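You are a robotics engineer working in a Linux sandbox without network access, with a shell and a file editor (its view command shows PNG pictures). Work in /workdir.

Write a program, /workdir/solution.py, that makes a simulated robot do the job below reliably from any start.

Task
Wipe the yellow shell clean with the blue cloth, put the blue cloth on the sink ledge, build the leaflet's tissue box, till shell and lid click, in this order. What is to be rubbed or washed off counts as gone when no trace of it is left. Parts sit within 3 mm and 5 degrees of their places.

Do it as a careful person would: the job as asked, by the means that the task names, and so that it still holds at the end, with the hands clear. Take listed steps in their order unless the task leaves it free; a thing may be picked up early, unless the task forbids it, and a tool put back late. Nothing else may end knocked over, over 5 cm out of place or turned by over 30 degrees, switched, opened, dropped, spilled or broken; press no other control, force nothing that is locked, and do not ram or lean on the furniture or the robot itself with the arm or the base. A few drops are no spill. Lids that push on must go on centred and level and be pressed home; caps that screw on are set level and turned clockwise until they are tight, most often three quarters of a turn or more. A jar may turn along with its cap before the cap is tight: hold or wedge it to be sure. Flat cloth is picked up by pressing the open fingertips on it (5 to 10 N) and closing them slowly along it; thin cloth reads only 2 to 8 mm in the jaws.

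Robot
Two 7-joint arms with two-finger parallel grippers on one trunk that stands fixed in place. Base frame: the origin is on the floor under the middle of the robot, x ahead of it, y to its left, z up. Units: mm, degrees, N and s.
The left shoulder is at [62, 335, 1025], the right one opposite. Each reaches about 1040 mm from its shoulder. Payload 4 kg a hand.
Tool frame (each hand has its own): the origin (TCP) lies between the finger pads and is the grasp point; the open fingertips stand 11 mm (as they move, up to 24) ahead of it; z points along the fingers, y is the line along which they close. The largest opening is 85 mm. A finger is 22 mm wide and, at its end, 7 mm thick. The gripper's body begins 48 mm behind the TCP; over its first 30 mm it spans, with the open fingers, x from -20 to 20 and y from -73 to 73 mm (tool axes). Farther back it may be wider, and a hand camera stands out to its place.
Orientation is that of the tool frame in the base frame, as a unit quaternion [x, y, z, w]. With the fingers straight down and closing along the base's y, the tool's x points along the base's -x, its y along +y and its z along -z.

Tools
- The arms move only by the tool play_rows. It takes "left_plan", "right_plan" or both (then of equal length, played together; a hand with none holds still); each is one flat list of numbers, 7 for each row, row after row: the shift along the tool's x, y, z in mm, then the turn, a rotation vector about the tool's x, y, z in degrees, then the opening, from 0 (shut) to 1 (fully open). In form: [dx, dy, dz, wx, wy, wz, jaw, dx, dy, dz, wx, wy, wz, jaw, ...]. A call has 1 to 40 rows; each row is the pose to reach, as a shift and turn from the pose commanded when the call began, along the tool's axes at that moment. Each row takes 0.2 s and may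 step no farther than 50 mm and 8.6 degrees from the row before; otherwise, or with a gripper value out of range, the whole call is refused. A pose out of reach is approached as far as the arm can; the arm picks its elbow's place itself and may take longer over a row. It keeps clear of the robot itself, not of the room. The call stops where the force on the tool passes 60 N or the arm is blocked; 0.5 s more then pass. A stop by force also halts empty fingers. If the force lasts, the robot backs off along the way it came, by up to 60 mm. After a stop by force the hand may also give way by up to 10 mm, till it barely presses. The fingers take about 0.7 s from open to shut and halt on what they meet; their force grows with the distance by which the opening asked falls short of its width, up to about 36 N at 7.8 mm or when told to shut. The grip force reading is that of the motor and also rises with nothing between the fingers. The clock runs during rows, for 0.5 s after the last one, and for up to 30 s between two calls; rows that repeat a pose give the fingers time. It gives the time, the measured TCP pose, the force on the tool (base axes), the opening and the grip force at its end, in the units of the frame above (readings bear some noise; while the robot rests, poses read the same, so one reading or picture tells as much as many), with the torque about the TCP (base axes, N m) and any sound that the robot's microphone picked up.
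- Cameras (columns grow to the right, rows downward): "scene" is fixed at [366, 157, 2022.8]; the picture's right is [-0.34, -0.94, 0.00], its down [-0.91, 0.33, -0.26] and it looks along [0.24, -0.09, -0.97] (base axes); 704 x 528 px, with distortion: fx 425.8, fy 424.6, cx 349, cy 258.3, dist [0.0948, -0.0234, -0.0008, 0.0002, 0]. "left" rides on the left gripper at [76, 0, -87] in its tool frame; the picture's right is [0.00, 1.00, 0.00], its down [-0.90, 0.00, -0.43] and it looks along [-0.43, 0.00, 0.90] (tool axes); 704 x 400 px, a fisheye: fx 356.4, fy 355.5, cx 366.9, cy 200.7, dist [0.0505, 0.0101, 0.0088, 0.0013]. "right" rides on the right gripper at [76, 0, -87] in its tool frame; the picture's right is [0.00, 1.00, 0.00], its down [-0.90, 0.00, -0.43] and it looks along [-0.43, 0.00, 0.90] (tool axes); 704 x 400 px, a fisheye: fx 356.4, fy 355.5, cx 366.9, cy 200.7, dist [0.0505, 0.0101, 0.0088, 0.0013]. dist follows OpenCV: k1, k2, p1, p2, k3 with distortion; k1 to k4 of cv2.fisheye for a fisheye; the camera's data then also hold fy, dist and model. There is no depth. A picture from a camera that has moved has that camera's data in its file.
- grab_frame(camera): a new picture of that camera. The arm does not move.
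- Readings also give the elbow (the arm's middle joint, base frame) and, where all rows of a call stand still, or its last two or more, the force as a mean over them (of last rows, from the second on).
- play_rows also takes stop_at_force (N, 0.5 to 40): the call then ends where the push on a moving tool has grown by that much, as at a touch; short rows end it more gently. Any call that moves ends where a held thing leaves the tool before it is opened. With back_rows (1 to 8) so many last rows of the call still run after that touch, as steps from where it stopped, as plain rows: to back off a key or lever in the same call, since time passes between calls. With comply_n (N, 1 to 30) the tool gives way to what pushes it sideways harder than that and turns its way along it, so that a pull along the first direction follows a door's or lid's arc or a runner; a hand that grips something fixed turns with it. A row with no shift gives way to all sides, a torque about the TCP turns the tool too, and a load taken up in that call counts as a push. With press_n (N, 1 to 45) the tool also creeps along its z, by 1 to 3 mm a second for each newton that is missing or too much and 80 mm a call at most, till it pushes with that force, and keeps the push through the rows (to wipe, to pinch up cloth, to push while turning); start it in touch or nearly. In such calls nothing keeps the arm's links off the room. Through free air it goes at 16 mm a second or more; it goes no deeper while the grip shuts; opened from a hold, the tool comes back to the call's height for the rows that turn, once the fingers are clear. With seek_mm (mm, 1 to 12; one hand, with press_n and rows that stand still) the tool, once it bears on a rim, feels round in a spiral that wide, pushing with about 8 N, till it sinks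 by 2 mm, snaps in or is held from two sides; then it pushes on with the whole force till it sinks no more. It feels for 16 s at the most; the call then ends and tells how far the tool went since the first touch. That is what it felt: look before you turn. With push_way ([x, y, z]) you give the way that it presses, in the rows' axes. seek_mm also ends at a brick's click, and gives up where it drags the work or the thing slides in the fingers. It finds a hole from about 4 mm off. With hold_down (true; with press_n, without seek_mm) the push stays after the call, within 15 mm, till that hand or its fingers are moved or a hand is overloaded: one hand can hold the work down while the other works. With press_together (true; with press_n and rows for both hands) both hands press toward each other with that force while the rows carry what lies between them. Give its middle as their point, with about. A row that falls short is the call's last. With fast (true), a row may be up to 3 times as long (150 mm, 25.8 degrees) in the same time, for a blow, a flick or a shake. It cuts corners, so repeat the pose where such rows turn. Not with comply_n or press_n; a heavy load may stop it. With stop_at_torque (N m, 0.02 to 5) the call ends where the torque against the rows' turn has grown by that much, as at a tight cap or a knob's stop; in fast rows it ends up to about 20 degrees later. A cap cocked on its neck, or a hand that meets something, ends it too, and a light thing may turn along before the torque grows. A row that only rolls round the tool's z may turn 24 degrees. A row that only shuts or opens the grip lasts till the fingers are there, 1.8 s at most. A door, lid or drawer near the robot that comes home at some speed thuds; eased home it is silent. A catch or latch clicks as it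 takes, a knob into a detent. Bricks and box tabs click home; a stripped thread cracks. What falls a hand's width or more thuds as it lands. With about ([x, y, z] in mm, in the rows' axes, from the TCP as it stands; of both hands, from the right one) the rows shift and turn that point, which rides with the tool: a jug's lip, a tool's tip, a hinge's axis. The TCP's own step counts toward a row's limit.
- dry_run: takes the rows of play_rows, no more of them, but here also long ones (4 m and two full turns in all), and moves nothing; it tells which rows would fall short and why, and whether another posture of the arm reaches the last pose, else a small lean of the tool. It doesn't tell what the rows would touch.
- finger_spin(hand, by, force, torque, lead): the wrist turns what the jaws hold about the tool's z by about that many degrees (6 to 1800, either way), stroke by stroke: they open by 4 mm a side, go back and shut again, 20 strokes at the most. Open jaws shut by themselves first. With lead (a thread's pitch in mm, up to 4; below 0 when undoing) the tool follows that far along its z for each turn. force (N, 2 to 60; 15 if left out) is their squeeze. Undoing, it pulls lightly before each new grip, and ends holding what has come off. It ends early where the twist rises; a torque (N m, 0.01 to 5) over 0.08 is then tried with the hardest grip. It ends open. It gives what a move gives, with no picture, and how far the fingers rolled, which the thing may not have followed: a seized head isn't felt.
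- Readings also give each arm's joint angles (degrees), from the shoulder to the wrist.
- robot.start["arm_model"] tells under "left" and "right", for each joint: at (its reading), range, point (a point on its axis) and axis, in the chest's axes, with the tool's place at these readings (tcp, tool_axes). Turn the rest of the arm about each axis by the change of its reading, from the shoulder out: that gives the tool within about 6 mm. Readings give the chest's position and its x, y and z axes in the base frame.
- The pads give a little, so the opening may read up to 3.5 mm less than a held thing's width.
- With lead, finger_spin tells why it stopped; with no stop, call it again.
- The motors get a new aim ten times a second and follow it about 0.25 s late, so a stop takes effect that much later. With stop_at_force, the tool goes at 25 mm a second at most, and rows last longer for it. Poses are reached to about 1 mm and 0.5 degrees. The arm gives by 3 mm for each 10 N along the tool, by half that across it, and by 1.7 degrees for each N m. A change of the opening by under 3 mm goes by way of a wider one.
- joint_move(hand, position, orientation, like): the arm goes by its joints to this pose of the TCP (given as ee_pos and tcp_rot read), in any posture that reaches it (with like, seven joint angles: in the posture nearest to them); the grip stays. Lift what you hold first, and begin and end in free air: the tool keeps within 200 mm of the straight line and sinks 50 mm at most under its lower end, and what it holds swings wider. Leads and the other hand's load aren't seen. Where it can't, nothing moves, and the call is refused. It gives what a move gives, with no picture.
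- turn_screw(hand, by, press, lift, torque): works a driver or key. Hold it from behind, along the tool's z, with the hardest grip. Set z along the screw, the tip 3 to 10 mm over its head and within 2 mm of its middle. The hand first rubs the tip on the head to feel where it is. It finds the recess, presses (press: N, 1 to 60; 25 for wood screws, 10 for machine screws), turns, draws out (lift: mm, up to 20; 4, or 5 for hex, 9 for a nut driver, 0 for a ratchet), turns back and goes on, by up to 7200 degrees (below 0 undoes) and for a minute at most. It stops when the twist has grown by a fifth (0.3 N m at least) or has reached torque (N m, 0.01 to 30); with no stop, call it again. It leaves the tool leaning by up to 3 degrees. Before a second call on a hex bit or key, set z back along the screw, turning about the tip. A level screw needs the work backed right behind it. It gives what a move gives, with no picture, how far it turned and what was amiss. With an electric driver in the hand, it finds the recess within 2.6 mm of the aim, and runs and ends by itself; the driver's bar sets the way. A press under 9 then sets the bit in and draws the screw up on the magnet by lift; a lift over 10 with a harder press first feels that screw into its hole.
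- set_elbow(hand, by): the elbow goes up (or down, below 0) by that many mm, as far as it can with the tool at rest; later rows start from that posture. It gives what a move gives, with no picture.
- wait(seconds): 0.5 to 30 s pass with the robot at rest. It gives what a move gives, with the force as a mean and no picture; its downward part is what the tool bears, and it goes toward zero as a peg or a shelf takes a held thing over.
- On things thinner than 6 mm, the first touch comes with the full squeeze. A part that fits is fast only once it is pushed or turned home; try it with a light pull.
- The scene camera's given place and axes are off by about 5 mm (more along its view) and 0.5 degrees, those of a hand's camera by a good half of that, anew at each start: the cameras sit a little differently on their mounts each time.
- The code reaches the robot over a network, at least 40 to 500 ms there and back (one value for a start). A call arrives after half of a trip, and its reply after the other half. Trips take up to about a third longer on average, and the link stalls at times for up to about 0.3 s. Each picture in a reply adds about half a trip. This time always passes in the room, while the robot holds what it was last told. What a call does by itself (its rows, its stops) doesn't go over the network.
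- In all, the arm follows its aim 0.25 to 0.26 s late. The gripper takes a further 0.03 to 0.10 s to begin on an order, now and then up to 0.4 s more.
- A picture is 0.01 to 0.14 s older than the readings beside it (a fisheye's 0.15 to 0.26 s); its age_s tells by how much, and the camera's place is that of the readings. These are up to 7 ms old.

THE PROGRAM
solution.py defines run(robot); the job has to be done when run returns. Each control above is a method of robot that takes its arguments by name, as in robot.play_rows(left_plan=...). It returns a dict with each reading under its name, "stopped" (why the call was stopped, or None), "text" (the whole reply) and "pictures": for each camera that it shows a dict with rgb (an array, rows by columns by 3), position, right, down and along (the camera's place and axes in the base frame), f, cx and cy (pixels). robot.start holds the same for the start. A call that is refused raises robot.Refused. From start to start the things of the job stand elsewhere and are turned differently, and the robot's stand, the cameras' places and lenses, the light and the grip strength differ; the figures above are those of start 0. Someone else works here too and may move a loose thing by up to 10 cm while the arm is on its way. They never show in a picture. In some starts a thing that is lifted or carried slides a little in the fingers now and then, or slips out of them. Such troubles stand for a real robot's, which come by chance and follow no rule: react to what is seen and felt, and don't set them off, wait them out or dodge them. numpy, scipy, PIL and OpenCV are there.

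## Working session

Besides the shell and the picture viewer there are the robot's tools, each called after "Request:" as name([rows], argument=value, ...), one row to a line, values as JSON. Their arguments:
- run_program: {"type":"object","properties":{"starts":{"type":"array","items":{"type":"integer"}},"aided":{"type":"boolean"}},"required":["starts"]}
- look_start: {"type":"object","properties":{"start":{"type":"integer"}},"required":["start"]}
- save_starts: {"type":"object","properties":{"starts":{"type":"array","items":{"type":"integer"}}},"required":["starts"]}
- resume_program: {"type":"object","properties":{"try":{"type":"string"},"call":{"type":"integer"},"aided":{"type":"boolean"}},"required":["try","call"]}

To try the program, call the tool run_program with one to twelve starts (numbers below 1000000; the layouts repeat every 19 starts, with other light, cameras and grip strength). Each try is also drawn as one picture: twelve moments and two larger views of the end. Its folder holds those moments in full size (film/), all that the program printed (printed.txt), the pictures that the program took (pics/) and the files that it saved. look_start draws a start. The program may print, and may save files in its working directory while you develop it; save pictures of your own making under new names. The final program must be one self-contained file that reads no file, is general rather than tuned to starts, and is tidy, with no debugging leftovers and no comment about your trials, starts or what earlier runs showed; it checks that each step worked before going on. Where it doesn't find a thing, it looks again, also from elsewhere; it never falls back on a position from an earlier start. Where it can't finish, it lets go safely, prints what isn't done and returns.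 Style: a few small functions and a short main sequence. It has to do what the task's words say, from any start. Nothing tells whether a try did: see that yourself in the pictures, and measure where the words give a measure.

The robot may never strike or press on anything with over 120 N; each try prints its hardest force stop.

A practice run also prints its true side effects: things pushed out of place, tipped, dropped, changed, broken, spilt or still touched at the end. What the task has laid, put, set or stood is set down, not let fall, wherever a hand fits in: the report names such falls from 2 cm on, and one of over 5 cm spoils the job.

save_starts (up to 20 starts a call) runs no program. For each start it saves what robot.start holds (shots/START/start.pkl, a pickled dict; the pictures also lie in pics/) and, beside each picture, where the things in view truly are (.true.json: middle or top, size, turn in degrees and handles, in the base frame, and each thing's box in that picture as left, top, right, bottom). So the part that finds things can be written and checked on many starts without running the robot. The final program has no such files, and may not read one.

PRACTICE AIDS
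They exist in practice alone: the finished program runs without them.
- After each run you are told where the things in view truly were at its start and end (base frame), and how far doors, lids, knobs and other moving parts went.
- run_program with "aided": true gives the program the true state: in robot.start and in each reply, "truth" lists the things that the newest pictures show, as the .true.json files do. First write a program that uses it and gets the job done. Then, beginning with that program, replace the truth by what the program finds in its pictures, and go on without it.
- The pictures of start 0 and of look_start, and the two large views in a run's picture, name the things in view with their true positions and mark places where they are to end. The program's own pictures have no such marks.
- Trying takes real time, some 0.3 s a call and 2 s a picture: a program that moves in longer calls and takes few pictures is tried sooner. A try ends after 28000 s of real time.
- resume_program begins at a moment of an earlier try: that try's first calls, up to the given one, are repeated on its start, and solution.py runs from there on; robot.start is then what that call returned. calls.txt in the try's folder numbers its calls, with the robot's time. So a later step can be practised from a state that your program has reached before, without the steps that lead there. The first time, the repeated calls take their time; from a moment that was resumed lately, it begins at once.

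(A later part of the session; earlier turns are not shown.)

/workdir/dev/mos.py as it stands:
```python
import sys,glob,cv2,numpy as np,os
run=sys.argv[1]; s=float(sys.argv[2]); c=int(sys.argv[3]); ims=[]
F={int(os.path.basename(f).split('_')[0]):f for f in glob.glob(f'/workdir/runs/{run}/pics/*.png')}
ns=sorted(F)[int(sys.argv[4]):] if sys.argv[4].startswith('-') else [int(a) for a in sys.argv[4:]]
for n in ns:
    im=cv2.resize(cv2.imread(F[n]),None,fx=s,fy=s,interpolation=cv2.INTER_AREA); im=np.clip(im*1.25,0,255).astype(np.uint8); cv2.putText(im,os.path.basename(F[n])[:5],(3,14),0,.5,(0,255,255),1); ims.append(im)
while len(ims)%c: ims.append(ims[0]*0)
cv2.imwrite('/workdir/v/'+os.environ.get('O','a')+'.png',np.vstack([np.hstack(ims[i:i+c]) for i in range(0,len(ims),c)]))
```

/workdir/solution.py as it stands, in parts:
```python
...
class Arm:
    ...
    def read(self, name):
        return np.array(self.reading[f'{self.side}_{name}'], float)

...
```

Request:
run_program(starts=[150,151,152,153,154,155,156,157,158,159])

```text
start 150: the program ran to its end; ended at 975 s after 580 calls; force stops 0; side effects: none; picture: runs/035_start150/film.png
truly, at the start (base frame, mm): blue cloth middle [494.0, -503.0, 856.0], its own corners [[445.0, -390.0, 851.0], [447.0, -408.0, 860.0], [461.0, -393.0, 857.0], [459.0, -398.0, 855.0]], 27% lying open; yellow shell middle [589.0, -219.0, 889.0], turned 90.0 degrees; sink ledge top [487.0, -535.0, 850.0], turned -90.0 degrees; green box base middle [602.0, 24.0, 859.0], turned -83.0 degrees; slim tissue pack middle [721.0, 233.0, 884.0], turned -12.0 degrees; steel press frame middle [510.0, 390.0, 880.0], turned -90.0 degrees; green divider middle [565.0, 263.0, 894.0], turned -90.0 degrees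; toothpick pot middle [696.0, -182.0, 897.0], turned -131.0 degrees; quilted lid middle [608.0, 390.0, 879.0], turned -90.0 degrees
truly, at the end (base frame, mm): blue cloth middle [493.0, -537.0, 866.0], its own corners [[436.0, -457.0, 857.0], [440.0, -478.0, 868.0], [452.0, -460.0, 865.0], [445.0, -468.0, 862.0]], 19% lying open; yellow shell middle [575.0, 16.0, 895.0], turned 90.0 degrees; sink ledge top [487.0, -535.0, 850.0], turned -90.0 degrees; green box base middle [575.0, 16.0, 859.0], turned 90.0 degrees; slim tissue pack middle [575.0, -7.0, 882.0], turned -90.0 degrees; steel press frame middle [576.0, -7.0, 916.0], turned 91.0 degrees; green divider middle [574.0, 69.0, 891.0], turned -90.0 degrees; toothpick pot middle [574.0, 92.0, 903.0], turned -34.0 degrees; quilted lid middle [588.0, 206.0, 862.0], turned 179.0 degrees; pine parts board middle [610.0, 355.0, 861.0], turned -90.0 degrees
truly, parts that move: soap pump slides from 0 (shut) to 14 (open) mm: -0 at the start, -0 to -0 on the way, -0 at the end; left top drawer slides from 0 (shut) to 400 (open) mm: 0 at the start, 0 to 0 on the way, 0 at the end
quilted lid: it slipped out of the fingers; trying again
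quilted lid: the fingers met something; trying again
quilted lid: the fingers met something; trying again
quilted lid: the fingers met something; trying again
quilted lid: the fingers met something; trying again
quilted lid: the fingers met something; trying again
quilted lid: the fingers met something; trying again
quilted lid: the fingers met something; trying again
Stopped: the quilted lid could not be handled. Not done: building the box.

start 151: the program ran to its end; ended at 863 s after 462 calls; force stops 0; side effects: none; picture: runs/035_start151/film.png
truly, at the start (base frame, mm): blue cloth middle [544.0, -353.0, 856.0], its own corners [[495.0, -240.0, 851.0], [497.0, -258.0, 860.0], [511.0, -243.0, 857.0], [509.0, -248.0, 855.0]], 27% lying open; yellow shell middle [627.0, -132.0, 889.0], turned -7.0 degrees; sink ledge top [537.0, -385.0, 850.0], turned -90.0 degrees; green box base middle [685.0, -3.0, 859.0], turned 12.0 degrees; slim tissue pack middle [798.0, 267.0, 876.0], turned -29.0 degrees; steel press frame middle [560.0, 540.0, 880.0], turned -90.0 degrees; green divider middle [615.0, 413.0, 894.0], turned -90.0 degrees; toothpick pot middle [681.0, 172.0, 897.0], turned -151.0 degrees; quilted lid middle [658.0, 540.0, 879.0], turned -90.0 degrees; pine parts board middle [660.0, 505.0, 861.0], turned -90.0 degrees
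truly, at the end (base frame, mm): blue cloth middle [542.0, -382.0, 869.0], its own corners [[495.0, -320.0, 851.0], [502.0, -335.0, 903.0], [511.0, -317.0, 887.0], [501.0, -323.0, 864.0]], 15% lying open; yellow shell middle [623.0, 22.0, 895.0], turned 135.0 degrees; sink ledge top [537.0, -385.0, 850.0], turned -90.0 degrees; green box base middle [623.0, 22.0, 859.0], turned 135.0 degrees; slim tissue pack middle [639.0, 5.0, 882.0], turned -45.0 degrees; steel press frame middle [638.0, 5.0, 916.0], turned 134.0 degrees; green divider middle [586.0, 58.0, 891.0], turned -45.0 degrees; toothpick pot middle [570.0, 76.0, 903.0], turned -145.0 degrees; quilted lid middle [640.0, 4.0, 935.0], turned 135.0 degrees; pine parts board middle [660.0, 505.0, 861.0], turned -90.0 degrees
truly, parts that move: towel dispenser cover turns from 0 (shut) to 80 (open) degrees: 0 at the start, 0 to 0 on the way, 0 at the end; soap pump slides from 0 (shut) to 14 (open) mm: -0 at the start, -0 to -0 on the way, -0 at the end
steel frame: it slipped out of the fingers; trying again

start 152: the program ran to its end; ended at 1043 s after 529 calls; force stops 0; side effects: none; picture: runs/035_start152/film.png
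truly, at the start (base frame, mm): blue cloth middle [544.0, -503.0, 856.0], its own corners [[495.0, -390.0, 851.0], [497.0, -408.0, 860.0], [511.0, -393.0, 857.0], [509.0, -398.0, 855.0]], 27% lying open; yellow shell middle [713.0, -266.0, 889.0], turned -162.0 degrees; sink ledge top [537.0, -535.0, 850.0], turned -90.0 degrees; green box base middle [759.0, -96.0, 859.0], turned 157.0 degrees; slim tissue pack middle [676.0, 114.0, 876.0], turned -15.0 degrees; steel press frame middle [550.0, 381.0, 880.0], turned -89.0 degrees; green divider middle [607.0, 255.0, 894.0], turned -89.0 degrees; toothpick pot middle [555.0, -155.0, 897.0], turned -89.0 degrees; quilted lid middle [648.0, 383.0, 879.0], turned -89.0 degrees; pine parts board middle [650.0, 348.0, 861.0], turned -89.0 degrees; sink plug middle [810.0, 530.0, 873.0], turned -90.0 degrees; dish brush middle [815.0, 715.0, 870.0], turned -85.0 degrees
truly, at the end (base frame, mm): blue cloth middle [540.0, -528.0, 866.0], its own corners [[503.0, -453.0, 852.0], [510.0, -471.0, 898.0], [512.0, -456.0, 878.0], [503.0, -463.0, 854.0]], 17% lying open; yellow shell middle [543.0, 17.0, 895.0], turned -90.0 degrees; sink ledge top [537.0, -535.0, 850.0], turned -90.0 degrees; green box base middle [543.0, 17.0, 859.0], turned -90.0 degrees; slim tissue pack middle [543.0, 41.0, 882.0], turned -90.0 degrees; steel press frame middle [543.0, 41.0, 916.0], turned 90.0 degrees; green divider middle [543.0, -35.0, 891.0], turned -90.0 degrees; toothpick pot middle [544.0, -59.0, 903.0], turned -89.0 degrees; quilted lid middle [543.0, 42.0, 935.0], turned 90.0 degrees; pine parts board middle [650.0, 348.0, 861.0], turned -89.0 degrees
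truly, parts that move: towel dispenser cover turns from 0 (shut) to 80 (open) degrees: 0 at the start, 0 to 0 on the way, 0 at the end; tap spout turns from 0 (shut) to 100 (open) degrees: 0 at the start, 0 to 0 on the way, 0 at the end
green base: it is not where it was; trying again
toothpick pot: it is not where it was; trying again

start 153: the program ran to its end; ended at 854 s after 443 calls; force stops 0; side effects: none; picture: runs/035_start153/film.png
truly, at the start (base frame, mm): blue cloth middle [494.0, -553.0, 856.0], its own corners [[445.0, -440.0, 851.0], [447.0, -458.0, 860.0], [461.0, -443.0, 857.0], [459.0, -448.0, 855.0]], 27% lying open; yellow shell middle [528.0, -256.0, 889.0], turned -101.0 degrees; sink ledge top [487.0, -585.0, 850.0], turned -90.0 degrees; green box base middle [733.0, -303.0, 859.0], turned -91.0 degrees; slim tissue pack middle [711.0, 59.0, 876.0], turned -118.0 degrees; steel press frame middle [510.0, 340.0, 880.0], turned -90.0 degrees; green divider middle [565.0, 213.0, 894.0], turned -90.0 degrees; toothpick pot middle [641.0, -300.0, 897.0], turned -60.0 degrees; quilted lid middle [608.0, 340.0, 879.0], turned -90.0 degrees
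truly, at the end (base frame, mm): blue cloth middle [491.0, -583.0, 866.0], its own corners [[440.0, -511.0, 852.0], [447.0, -529.0, 874.0], [460.0, -515.0, 864.0], [449.0, -522.0, 861.0]], 16% lying open; yellow shell middle [558.0, 112.0, 895.0], turned -180.0 degrees; sink ledge top [487.0, -585.0, 850.0], turned -90.0 degrees; green box base middle [558.0, 112.0, 859.0], turned -180.0 degrees; slim tissue pack middle [582.0, 111.0, 882.0], turned 180.0 degrees; steel press frame middle [582.0, 111.0, 916.0], turned 180.0 degrees; green divider middle [506.0, 112.0, 891.0], turned -180.0 degrees; toothpick pot middle [483.0, 112.0, 903.0], turned -16.0 degrees; quilted lid middle [583.0, 112.0, 935.0], turned -180.0 degrees; pine parts board middle [610.0, 305.0, 861.0], turned -90.0 degrees
truly, parts that move: towel dispenser cover turns from 0 (shut) to 80 (open) degrees: 0 at the start, 0 to 0 on the way, 0 at the end; soap pump slides from 0 (shut) to 14 (open) mm: -0 at the start, -0 to -0 on the way, -0 at the end; left top drawer slides from 0 (shut) to 400 (open) mm: 0 at the start, 0 to 0 on the way, 0 at the end

start 154: the program ran to its end; ended at 935 s after 480 calls; force stops 0; side effects: none; picture: runs/035_start154/film.png
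truly, at the start (base frame, mm): blue cloth middle [444.0, -503.0, 856.0], its own corners [[395.0, -390.0, 851.0], [397.0, -408.0, 860.0], [411.0, -393.0, 857.0], [409.0, -398.0, 855.0]], 27% lying open; yellow shell middle [493.0, -199.0, 889.0], turned 94.0 degrees; sink ledge top [437.0, -535.0, 850.0], turned -90.0 degrees; green box base middle [737.0, -251.0, 859.0], turned 64.0 degrees; slim tissue pack middle [535.0, 71.0, 876.0], turned 125.0 degrees; steel press frame middle [447.0, 333.0, 880.0], turned -90.0 degrees; green divider middle [502.0, 206.0, 894.0], turned -90.0 degrees; toothpick pot middle [594.0, -80.0, 897.0], turned -123.0 degrees; quilted lid middle [545.0, 333.0, 879.0], turned -90.0 degrees; pine parts board middle [547.0, 298.0, 861.0], turned -90.0 degrees
truly, at the end (base frame, mm): blue cloth middle [443.0, -564.0, 862.0], its own corners [[399.0, -469.0, 855.0], [403.0, -470.0, 864.0], [414.0, -459.0, 862.0], [398.0, -490.0, 854.0]], 24% lying open; yellow shell middle [446.0, -30.0, 895.0], turned -90.0 degrees; sink ledge top [437.0, -535.0, 850.0], turned -90.0 degrees; green box base middle [446.0, -30.0, 859.0], turned -90.0 degrees; slim tissue pack middle [447.0, -7.0, 882.0], turned 91.0 degrees; steel press frame middle [447.0, -8.0, 916.0], turned -89.0 degrees; green divider middle [447.0, -82.0, 891.0], turned -90.0 degrees; toothpick pot middle [447.0, -106.0, 903.0], turned -4.0 degrees; quilted lid middle [446.0, -5.0, 935.0], turned 90.0 degrees; pine parts board middle [547.0, 298.0, 861.0], turned -90.0 degrees; sink plug middle [710.0, 530.0, 873.0], turned -90.0 degrees
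truly, parts that move: towel dispenser cover turns from 0 (shut) to 80 (open) degrees: 0 at the start, 0 to 0 on the way, 0 at the end

start 155: the program ran to its end; ended at 961 s after 444 calls; force stops 0; side effects: none; picture: runs/035_start155/film.png
truly, at the start (base frame, mm): blue cloth middle [394.0, -453.0, 856.0], its own corners [[345.0, -340.0, 851.0], [347.0, -358.0, 860.0], [361.0, -343.0, 857.0], [359.0, -348.0, 855.0]], 27% lying open; yellow shell middle [405.0, -165.0, 889.0], turned -72.0 degrees; sink ledge top [387.0, -485.0, 850.0], turned -90.0 degrees; green box base middle [609.0, -106.0, 859.0], turned -6.0 degrees; slim tissue pack middle [614.0, 298.0, 884.0], turned 5.0 degrees; steel press frame middle [410.0, 440.0, 880.0], turned -90.0 degrees; green divider middle [465.0, 313.0, 894.0], turned -90.0 degrees; toothpick pot middle [618.0, -10.0, 897.0], turned -28.0 degrees; quilted lid middle [508.0, 440.0, 879.0], turned -90.0 degrees; pine parts board middle [510.0, 405.0, 861.0], turned -90.0 degrees
truly, at the end (base frame, mm): blue cloth middle [398.0, -527.0, 859.0], its own corners [[356.0, -418.0, 862.0], [354.0, -441.0, 877.0], [368.0, -424.0, 872.0], [361.0, -434.0, 870.0]], 26% lying open; yellow shell middle [476.0, 12.0, 895.0], turned 90.0 degrees; sink ledge top [387.0, -485.0, 850.0], turned -90.0 degrees; green box base middle [476.0, 12.0, 859.0], turned 90.0 degrees; slim tissue pack middle [476.0, -12.0, 882.0], turned -90.0 degrees; steel press frame middle [477.0, -12.0, 916.0], turned 89.0 degrees; green divider middle [476.0, 64.0, 891.0], turned -90.0 degrees; toothpick pot middle [478.0, 88.0, 903.0], turned 61.0 degrees; quilted lid middle [476.0, -13.0, 935.0], turned 90.0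 degrees; pine parts board middle [510.0, 405.0, 861.0], turned -90.0 degrees; sponge middle [705.0, 445.0, 866.0]; sink plug middle [660.0, 580.0, 873.0], turned -90.0 degrees
truly, parts that move: towel dispenser cover turns from 0 (shut) to 80 (open) degrees: 0 at the start, 0 to 0 on the way, 0 at the end; soap pump slides from 0 (shut) to 14 (open) mm: -0 at the start, -0 to -0 on the way, -0 at the end

start 156: the program ran to its end; ended at 870 s after 463 calls; force stops 0; side effects: none; picture: runs/035_start156/film.png
truly, at the start (base frame, mm): blue cloth middle [444.0, -403.0, 856.0], its own corners [[395.0, -290.0, 851.0], [397.0, -308.0, 860.0], [411.0, -293.0, 857.0], [409.0, -298.0, 855.0]], 27% lying open; yellow shell middle [468.0, -139.0, 889.0], turned -83.0 degrees; sink ledge top [437.0, -435.0, 850.0], turned -90.0 degrees; green box base middle [703.0, -44.0, 859.0], turned 174.0 degrees; slim tissue pack middle [518.0, 132.0, 876.0], turned -33.0 degrees; steel press frame middle [449.0, 450.0, 880.0], turned -92.0 degrees; green divider middle [499.0, 321.0, 894.0], turned -92.0 degrees; toothpick pot middle [498.0, 12.0, 897.0], turned -65.0 degrees; quilted lid middle [547.0, 447.0, 879.0], turned -92.0 degrees; pine parts board middle [548.0, 411.0, 861.0], turned -92.0 degrees
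truly, at the end (base frame, mm): blue cloth middle [443.0, -426.0, 867.0], its own corners [[399.0, -362.0, 888.0], [405.0, -389.0, 904.0], [417.0, -365.0, 896.0], [412.0, -377.0, 897.0]], 16% lying open; yellow shell middle [691.0, 221.0, 895.0], turned 180.0 degrees; sink ledge top [437.0, -435.0, 850.0], turned -90.0 degrees; green box base middle [691.0, 221.0, 859.0], turned 180.0 degrees; slim tissue pack middle [715.0, 221.0, 882.0], turned 0.0 degrees; steel press frame middle [714.0, 221.0, 916.0], turned -180.0 degrees; green divider middle [639.0, 221.0, 891.0], turned 180.0 degrees; toothpick pot middle [616.0, 221.0, 903.0], turned 36.0 degrees; quilted lid middle [716.0, 220.0, 935.0], turned 180.0 degrees; pine parts board middle [548.0, 412.0, 861.0], turned -92.0 degrees
yellow shell: it is not where it was; trying again

start 157: the program ran to its end; ended at 972 s after 494 calls; force stops 0; side effects: none; picture: runs/035_start157/film.png
truly, at the start (base frame, mm): blue cloth middle [444.0, -453.0, 856.0], its own corners [[395.0, -340.0, 851.0], [397.0, -358.0, 860.0], [411.0, -343.0, 857.0], [409.0, -348.0, 855.0]], 27% lying open; yellow shell middle [505.0, -138.0, 889.0], turned -42.0 degrees; sink ledge top [437.0, -485.0, 850.0], turned -90.0 degrees; green box base middle [686.0, -136.0, 859.0], turned 90.0 degrees; slim tissue pack middle [582.0, 121.0, 876.0], turned 160.0 degrees; steel press frame middle [460.0, 440.0, 880.0], turned -90.0 degrees; green divider middle [515.0, 313.0, 894.0], turned -90.0 degrees; toothpick pot middle [557.0, 17.0, 897.0], turned -178.0 degrees; quilted lid middle [558.0, 440.0, 879.0], turned -90.0 degrees
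truly, at the end (base frame, mm): blue cloth middle [439.0, -488.0, 867.0], its own corners [[389.0, -406.0, 856.0], [395.0, -422.0, 870.0], [406.0, -408.0, 869.0], [399.0, -415.0, 861.0]], 19% lying open; yellow shell middle [443.0, 21.0, 895.0], turned -90.0 degrees; sink ledge top [437.0, -485.0, 850.0], turned -90.0 degrees; green box base middle [443.0, 21.0, 859.0], turned -90.0 degrees; slim tissue pack middle [443.0, 43.0, 882.0], turned 90.0 degrees; steel press frame middle [443.0, 43.0, 916.0], turned 90.0 degrees; green divider middle [443.0, -31.0, 891.0], turned -90.0 degrees; toothpick pot middle [443.0, -55.0, 903.0], turned 92.0 degrees; quilted lid middle [443.0, 46.0, 935.0], turned 90.0 degrees; pine parts board middle [560.0, 405.0, 861.0], turned -90.0 degrees
truly, parts that move: towel dispenser cover turns from 0 (shut) to 80 (open) degrees: 0 at the start, 0 to 0 on the way, 0 at the end; soap pump slides from 0 (shut) to 14 (open) mm: -0 at the start, -0 to -0 on the way, -0 at the end
quilted lid: it slipped out of the fingers; trying again

start 158: the program ran to its end; ended at 912 s after 499 calls; force stops 0; side effects: none; picture: runs/035_start158/film.png
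truly, at the start (base frame, mm): blue cloth middle [594.0, -553.0, 856.0], its own corners [[545.0, -440.0, 851.0], [547.0, -458.0, 860.0], [561.0, -443.0, 857.0], [559.0, -448.0, 855.0]], 27% lying open; yellow shell middle [671.0, -224.0, 889.0], turned -164.0 degrees; sink ledge top [587.0, -585.0, 850.0], turned -90.0 degrees; green box base middle [733.0, 55.0, 859.0], turned 162.0 degrees; slim tissue pack middle [810.0, 340.0, 884.0], turned -90.0 degrees; steel press frame middle [610.0, 340.0, 880.0], turned -90.0 degrees; green divider middle [665.0, 213.0, 894.0], turned -90.0 degrees; toothpick pot middle [665.0, -357.0, 897.0], turned -80.0 degrees; quilted lid middle [708.0, 340.0, 879.0], turned -90.0 degrees
truly, at the end (base frame, mm): blue cloth middle [596.0, -577.0, 867.0], its own corners [[552.0, -504.0, 861.0], [557.0, -524.0, 882.0], [571.0, -511.0, 871.0], [562.0, -515.0, 873.0]], 16% lying open; yellow shell middle [599.0, 38.0, 895.0], turned -90.0 degrees; sink ledge top [587.0, -585.0, 850.0], turned -90.0 degrees; green box base middle [599.0, 38.0, 859.0], turned -90.0 degrees; slim tissue pack middle [599.0, 62.0, 882.0], turned 90.0 degrees; steel press frame middle [599.0, 60.0, 916.0], turned 90.0 degrees; green divider middle [600.0, -14.0, 891.0], turned -90.0 degrees; toothpick pot middle [600.0, -38.0, 903.0], turned 72.0 degrees; quilted lid middle [599.0, 63.0, 935.0], turned 90.0 degrees; pine parts board middle [710.0, 305.0, 861.0], turned -90.0 degrees
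truly, parts that move: towel dispenser cover turns from 0 (shut) to 80 (open) degrees: 0 at the start, 0 to 0 on the way, 0 at the end; soap pump slides from 0 (shut) to 14 (open) mm: -0 at the start, -0 to -0 on the way, -0 at the end; left top drawer slides from 0 (shut) to 400 (open) mm: 0 at the start, 0 to 0 on the way, 0 at the end

start 159: the program ran to its end; ended at 965 s after 587 calls; force stops 0; side effects: none; picture: runs/035_start159/film.png
truly, at the start (base frame, mm): blue cloth middle [444.0, -403.0, 856.0], its own corners [[395.0, -290.0, 851.0], [397.0, -308.0, 860.0], [411.0, -293.0, 857.0], [409.0, -298.0, 855.0]], 27% lying open; yellow shell middle [552.0, -34.0, 889.0], turned 41.0 degrees; sink ledge top [437.0, -435.0, 850.0], turned -90.0 degrees; green box base middle [692.0, 187.0, 859.0], turned -80.0 degrees; slim tissue pack middle [493.0, 213.0, 876.0], turned 139.0 degrees; steel press frame middle [460.0, 490.0, 880.0], turned -90.0 degrees; green divider middle [515.0, 363.0, 894.0], turned -90.0 degrees; toothpick pot middle [698.0, 5.0, 897.0], turned -110.0 degrees; quilted lid middle [558.0, 490.0, 879.0], turned -90.0 degrees; pine parts board middle [560.0, 455.0, 861.0], turned -90.0 degrees
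truly, at the end (base frame, mm): blue cloth middle [438.0, -435.0, 868.0], its own corners [[400.0, -412.0, 851.0], [392.0, -382.0, 872.0], [405.0, -376.0, 857.0], [400.0, -377.0, 854.0]], 16% lying open; yellow shell middle [515.0, 27.0, 895.0], turned -44.0 degrees; sink ledge top [437.0, -435.0, 850.0], turned -90.0 degrees; green box base middle [515.0, 27.0, 859.0], turned -45.0 degrees; slim tissue pack middle [499.0, 42.0, 882.0], turned 136.0 degrees; steel press frame middle [499.0, 42.0, 916.0], turned 136.0 degrees; green divider middle [553.0, -10.0, 891.0], turned -44.0 degrees; toothpick pot middle [570.0, -26.0, 903.0], turned -126.0 degrees; quilted lid middle [498.0, 44.0, 935.0], turned 135.0 degrees; pine parts board middle [560.0, 455.0, 861.0], turned -90.0 degrees
truly, parts that move: towel dispenser cover turns from 0 (shut) to 80 (open) degrees: 0 at the start, 0 to 0 on the way, 0 at the end; soap pump slides from 0 (shut) to 14 (open) mm: -0 at the start, -0 to -0 on the way, -0 at the end
toothpick pot: it is not in its place; trying again
```

```bash
cd /workdir; python3 - <<'E'
import numpy as np
R={137:[(648,39,859,-136),(665,56,882,44),(664,55,916,-136),(648,39,895,-136),(611,3,891,-136),(595,-13,903,0),(666,57,935,-136)],
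138:[(525,-99,859,165),(548,-105,882,165),(547,-105,916,165),(525,-99,895,165),(474,-86,891,165),(451,-79,903,0),(549,-106,935,165)],
140:[(526,26,859,-165),(550,31,882,-165),(549,32,916,-165),(526,26,895,-165),(476,13,891,-165),(453,6,903,0),(551,32,935,-165)],
141:[(569,-6,859,53),(555,-26,882,-127),(557,-23,916,-127),(569,-6,895,53),(601,35,891,-127),(616,54,903,0),(554,-26,935,-127)],
142:[(473,22,859,-165),(495,28,882,15),(495,27,916,-165),(473,22,895,-165),(423,8,891,-165),(400,3,903,0),(497,28,935,-165)],
143:[(575,4,859,150),(595,-8,882,-30),(596,-8,916,150),(575,4,895,150),(530,29,891,150),(510,42,903,0),(597,-9,935,150)],
144:[(562,33,859,-4),(539,35,882,-4),(539,35,916,177),(562,33,895,-4),(613,29,891,176),(638,28,903,0),(537,34,935,176)],
145:[(477,10,859,165),(501,3,882,165),(500,3,916,166),(477,10,895,165),(427,23,891,165),(405,29,903,0),(501,4,935,165)],
147:[(522,-172,859,0),(499,-172,882,0),(499,-172,916,0),(522,-172,895,-1),(573,-173,891,-1),(598,-173,903,0),(497,-172,935,-1)],
151:[(623,22,859,135),(639,5,882,-45),(638,5,916,134),(623,22,895,135),(586,58,891,-45),(570,76,903,0),(640,4,935,135)],
152:[(543,17,859,-90),(543,41,882,-90),(543,41,916,90),(543,17,895,-90),(543,-35,891,-90),(544,-59,903,0),(543,42,935,90)],
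153:[(558,112,859,-180),(582,111,882,180),(582,111,916,180),(558,112,895,-180),(506,112,891,-180),(483,112,903,0),(583,112,935,-180)],
154:[(446,-30,859,-90),(447,-7,882,91),(447,-8,916,-89),(446,-30,895,-90),(447,-82,891,-90),(447,-106,903,0),(446,-5,935,90)],
155:[(476,12,859,90),(476,-12,882,-90),(477,-12,916,89),(476,12,895,90),(476,64,891,-90),(478,88,903,0),(476,-13,935,90)],
156:[(691,221,859,180),(715,221,882,0),(714,221,916,-180),(691,221,895,180),(639,221,891,180),(616,221,903,0),(716,220,935,180)],
157:[(443,21,859,-90),(443,43,882,90),(443,43,916,90),(443,21,895,-90),(443,-31,891,-90),(443,-55,903,0),(443,46,935,90)],
158:[(599,38,859,-90),(599,62,882,90),(599,60,916,90),(599,38,895,-90),(600,-14,891,-90),(600,-38,903,0),(599,63,935,90)],
159:[(515,27,859,-45),(499,42,882,136),(499,42,916,136),(515,27,895,-44),(553,-10,891,-44),(570,-26,903,0),(498,44,935,135)]}
S=[(-23.3,882),(-23.3,916),(0,895),(51.8,891),(75.5,903),(-25,935)]
for k,r in R.items():
    b=np.array(r[0],float); a=np.radians(b[3]); u=np.array([np.cos(a),np.sin(a)])
    print(k,[ (round(float(np.linalg.norm(np.r_[np.array(p[:2])-b[:2]-u*s[0],p[2]-s[1]])),1), 0 if i==4 else int((p[3]-b[3]+90)%180-90)) for i,(p,s) in enumerate(zip(r[1:],S))])
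E
cd dev; OMP_NUM_THREADS=1 timeout 200 python3 walls2.py $(for s in $(seq 150 159); do echo 035_start$s; done); cd ..; O=b python3 dev/mos.py 035_start150 0.6 3 -9
```

```text
137 [(0.8, 0), (0.8, 0), (0.0, 0), (0.3, 0), (1.4, 0), (0.6, 0)]
138 [(0.5, 0), (0.5, 0), (0.0, 0), (1.0, 0), (1.2, 0), (0.5, 0)]
140 [(1.8, 0), (0.5, 0), (0.0, 0), (0.4, 0), (0.5, 0), (1.0, 0)]
141 [(1.4, 0), (2.6, 0), (0.0, 0), (0.9, 0), (1.6, 0), (0.1, 0)]
142 [(0.5, 0), (1.1, 0), (0.0, 0), (0.6, 0), (0.5, 0), (0.5, 0)]
143 [(0.4, 0), (0.9, 0), (0.0, 0), (0.9, 0), (0.5, 0), (0.6, 0)]
144 [(0.4, 0), (0.4, 1), (0.0, 0), (0.8, 0), (0.7, 0), (0.7, 0)]
145 [(1.8, 0), (1.1, 1), (0.0, 0), (0.4, 0), (1.1, 0), (0.5, 0)]
147 [(0.3, 0), (0.3, 0), (0.0, -1), (1.3, -1), (1.1, 0), (0.0, -1)]
151 [(0.7, 0), (1.6, -1), (0.0, 0), (0.7, 0), (0.7, 0), (0.8, 0)]
152 [(0.7, 0), (0.7, 0), (0.0, 0), (0.2, 0), (1.1, 0), (0.0, 0)]
153 [(1.2, 0), (1.2, 0), (0.0, 0), (0.2, 0), (0.5, 0), (0.0, 0)]
154 [(1.0, 1), (1.6, 1), (0.0, 0), (1.0, 0), (1.1, 0), (0.0, 0)]
155 [(0.7, 0), (1.2, -1), (0.0, 0), (0.2, 0), (2.1, 0), (0.0, 0)]
156 [(0.7, 0), (0.3, 0), (0.0, 0), (0.2, 0), (0.5, 0), (1.0, 0)]
157 [(1.3, 0), (1.3, 0), (0.0, 0), (0.2, 0), (0.5, 0), (0.0, 0)]
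158 [(0.7, 0), (1.3, 0), (0.0, 0), (1.0, 0), (1.1, 0), (0.0, 0)]
159 [(1.6, 1), (1.6, 1), (0.0, 1), (1.4, 1), (1.7, 0), (1.0, 0)]
035_start150 [15, 27]
035_start151 [15, 27]
035_start152 [15, 27]
035_start153 [15, 27]
035_start154 [17, 29]
035_start155 [15, 27]
035_start156 [15, 32]
035_start157 [15, 27]
035_start158 [15, 27]
035_start159 [15, 27]
```

View /workdir/v/a.png

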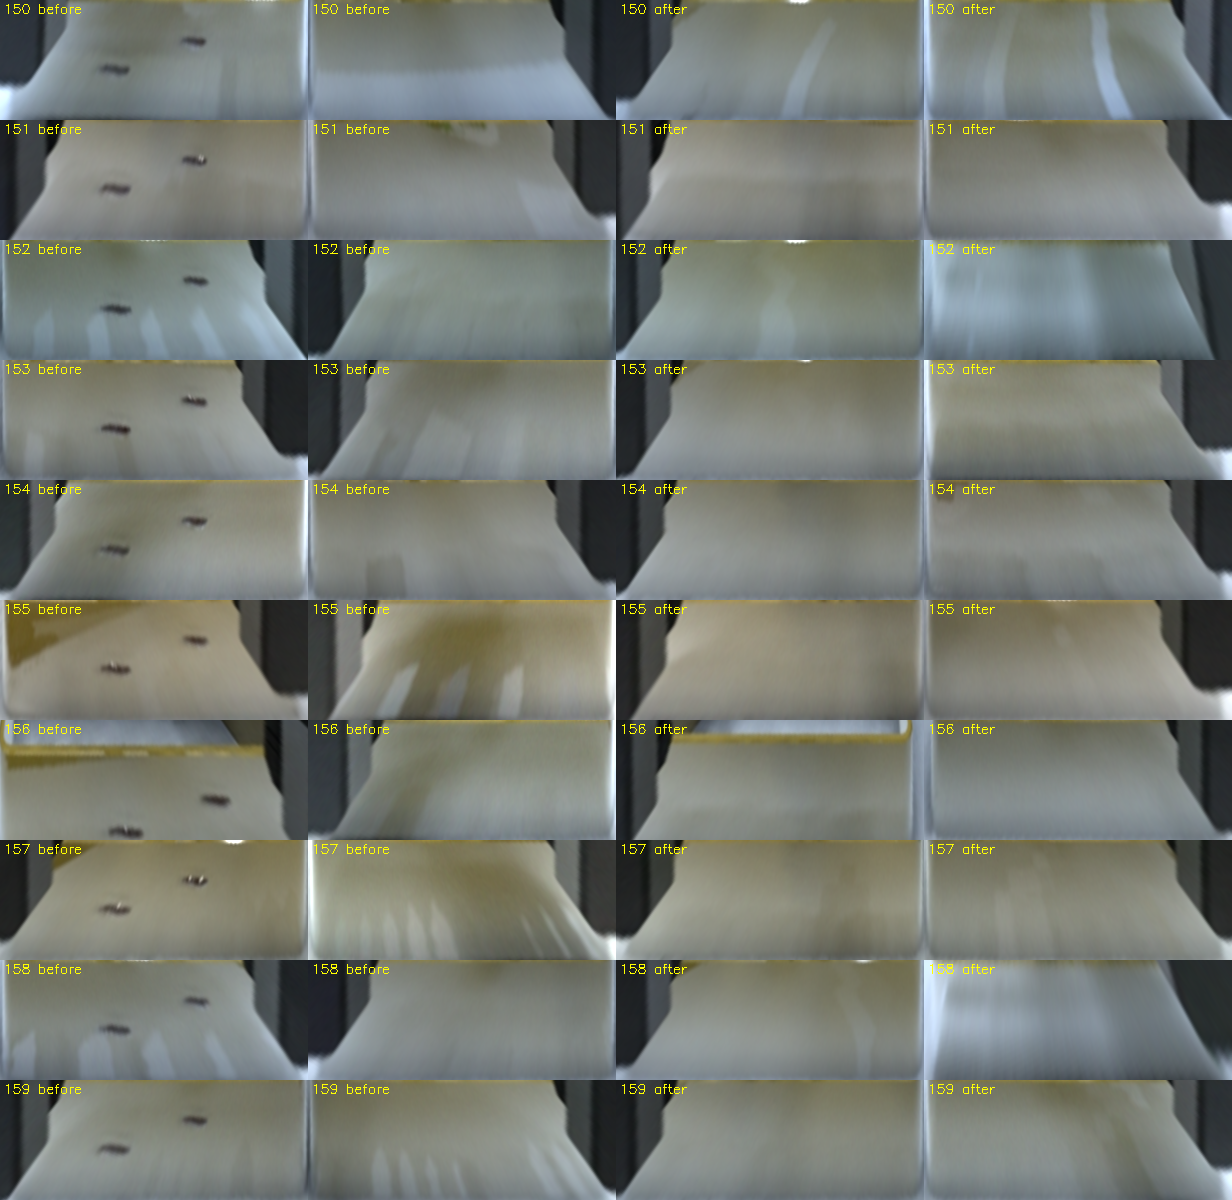

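View /workdir/v/b.png

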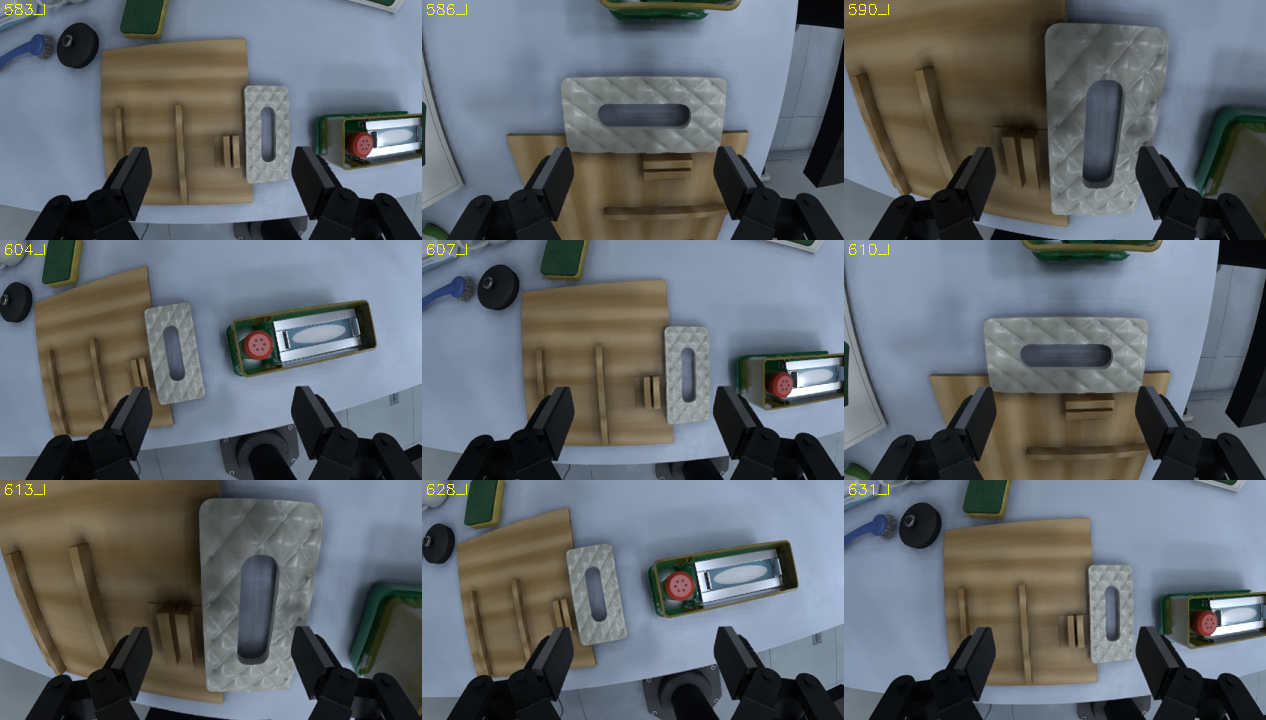

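```bash
cd /workdir; ls -la solution.py; wc -l solution.py; cat mk.sh; diff -rq src src_035 && echo "src == src_035"; python3 -c "import ast,sys; ast.parse(open('solution.py').read()); print('parses')"; grep -nE "open\(|imread|imwrite|pickle|truth|np\.load|np\.save|debug|DEBUG" solution.py | head -20; grep -nE "#" solution.py | grep -iE "start [0-9]|run [0-9]|trial|tried|earlier" | head
```

```text
-rw-r--r-- 1 agent agent 72125 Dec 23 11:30 solution.py
1495 solution.py
#!/bin/bash
# mk.sh [extra files]: builds solution.py
cd /workdir; { cat src/a_parts.py; echo; cat src/b_vision.py; echo; cat src/c_arm.py; echo; cat src/d_job.py; for f in "$@"; do cat dev/$f.py; done; } > solution.py; python3 -c "import solution"
src == src_035
parses
```

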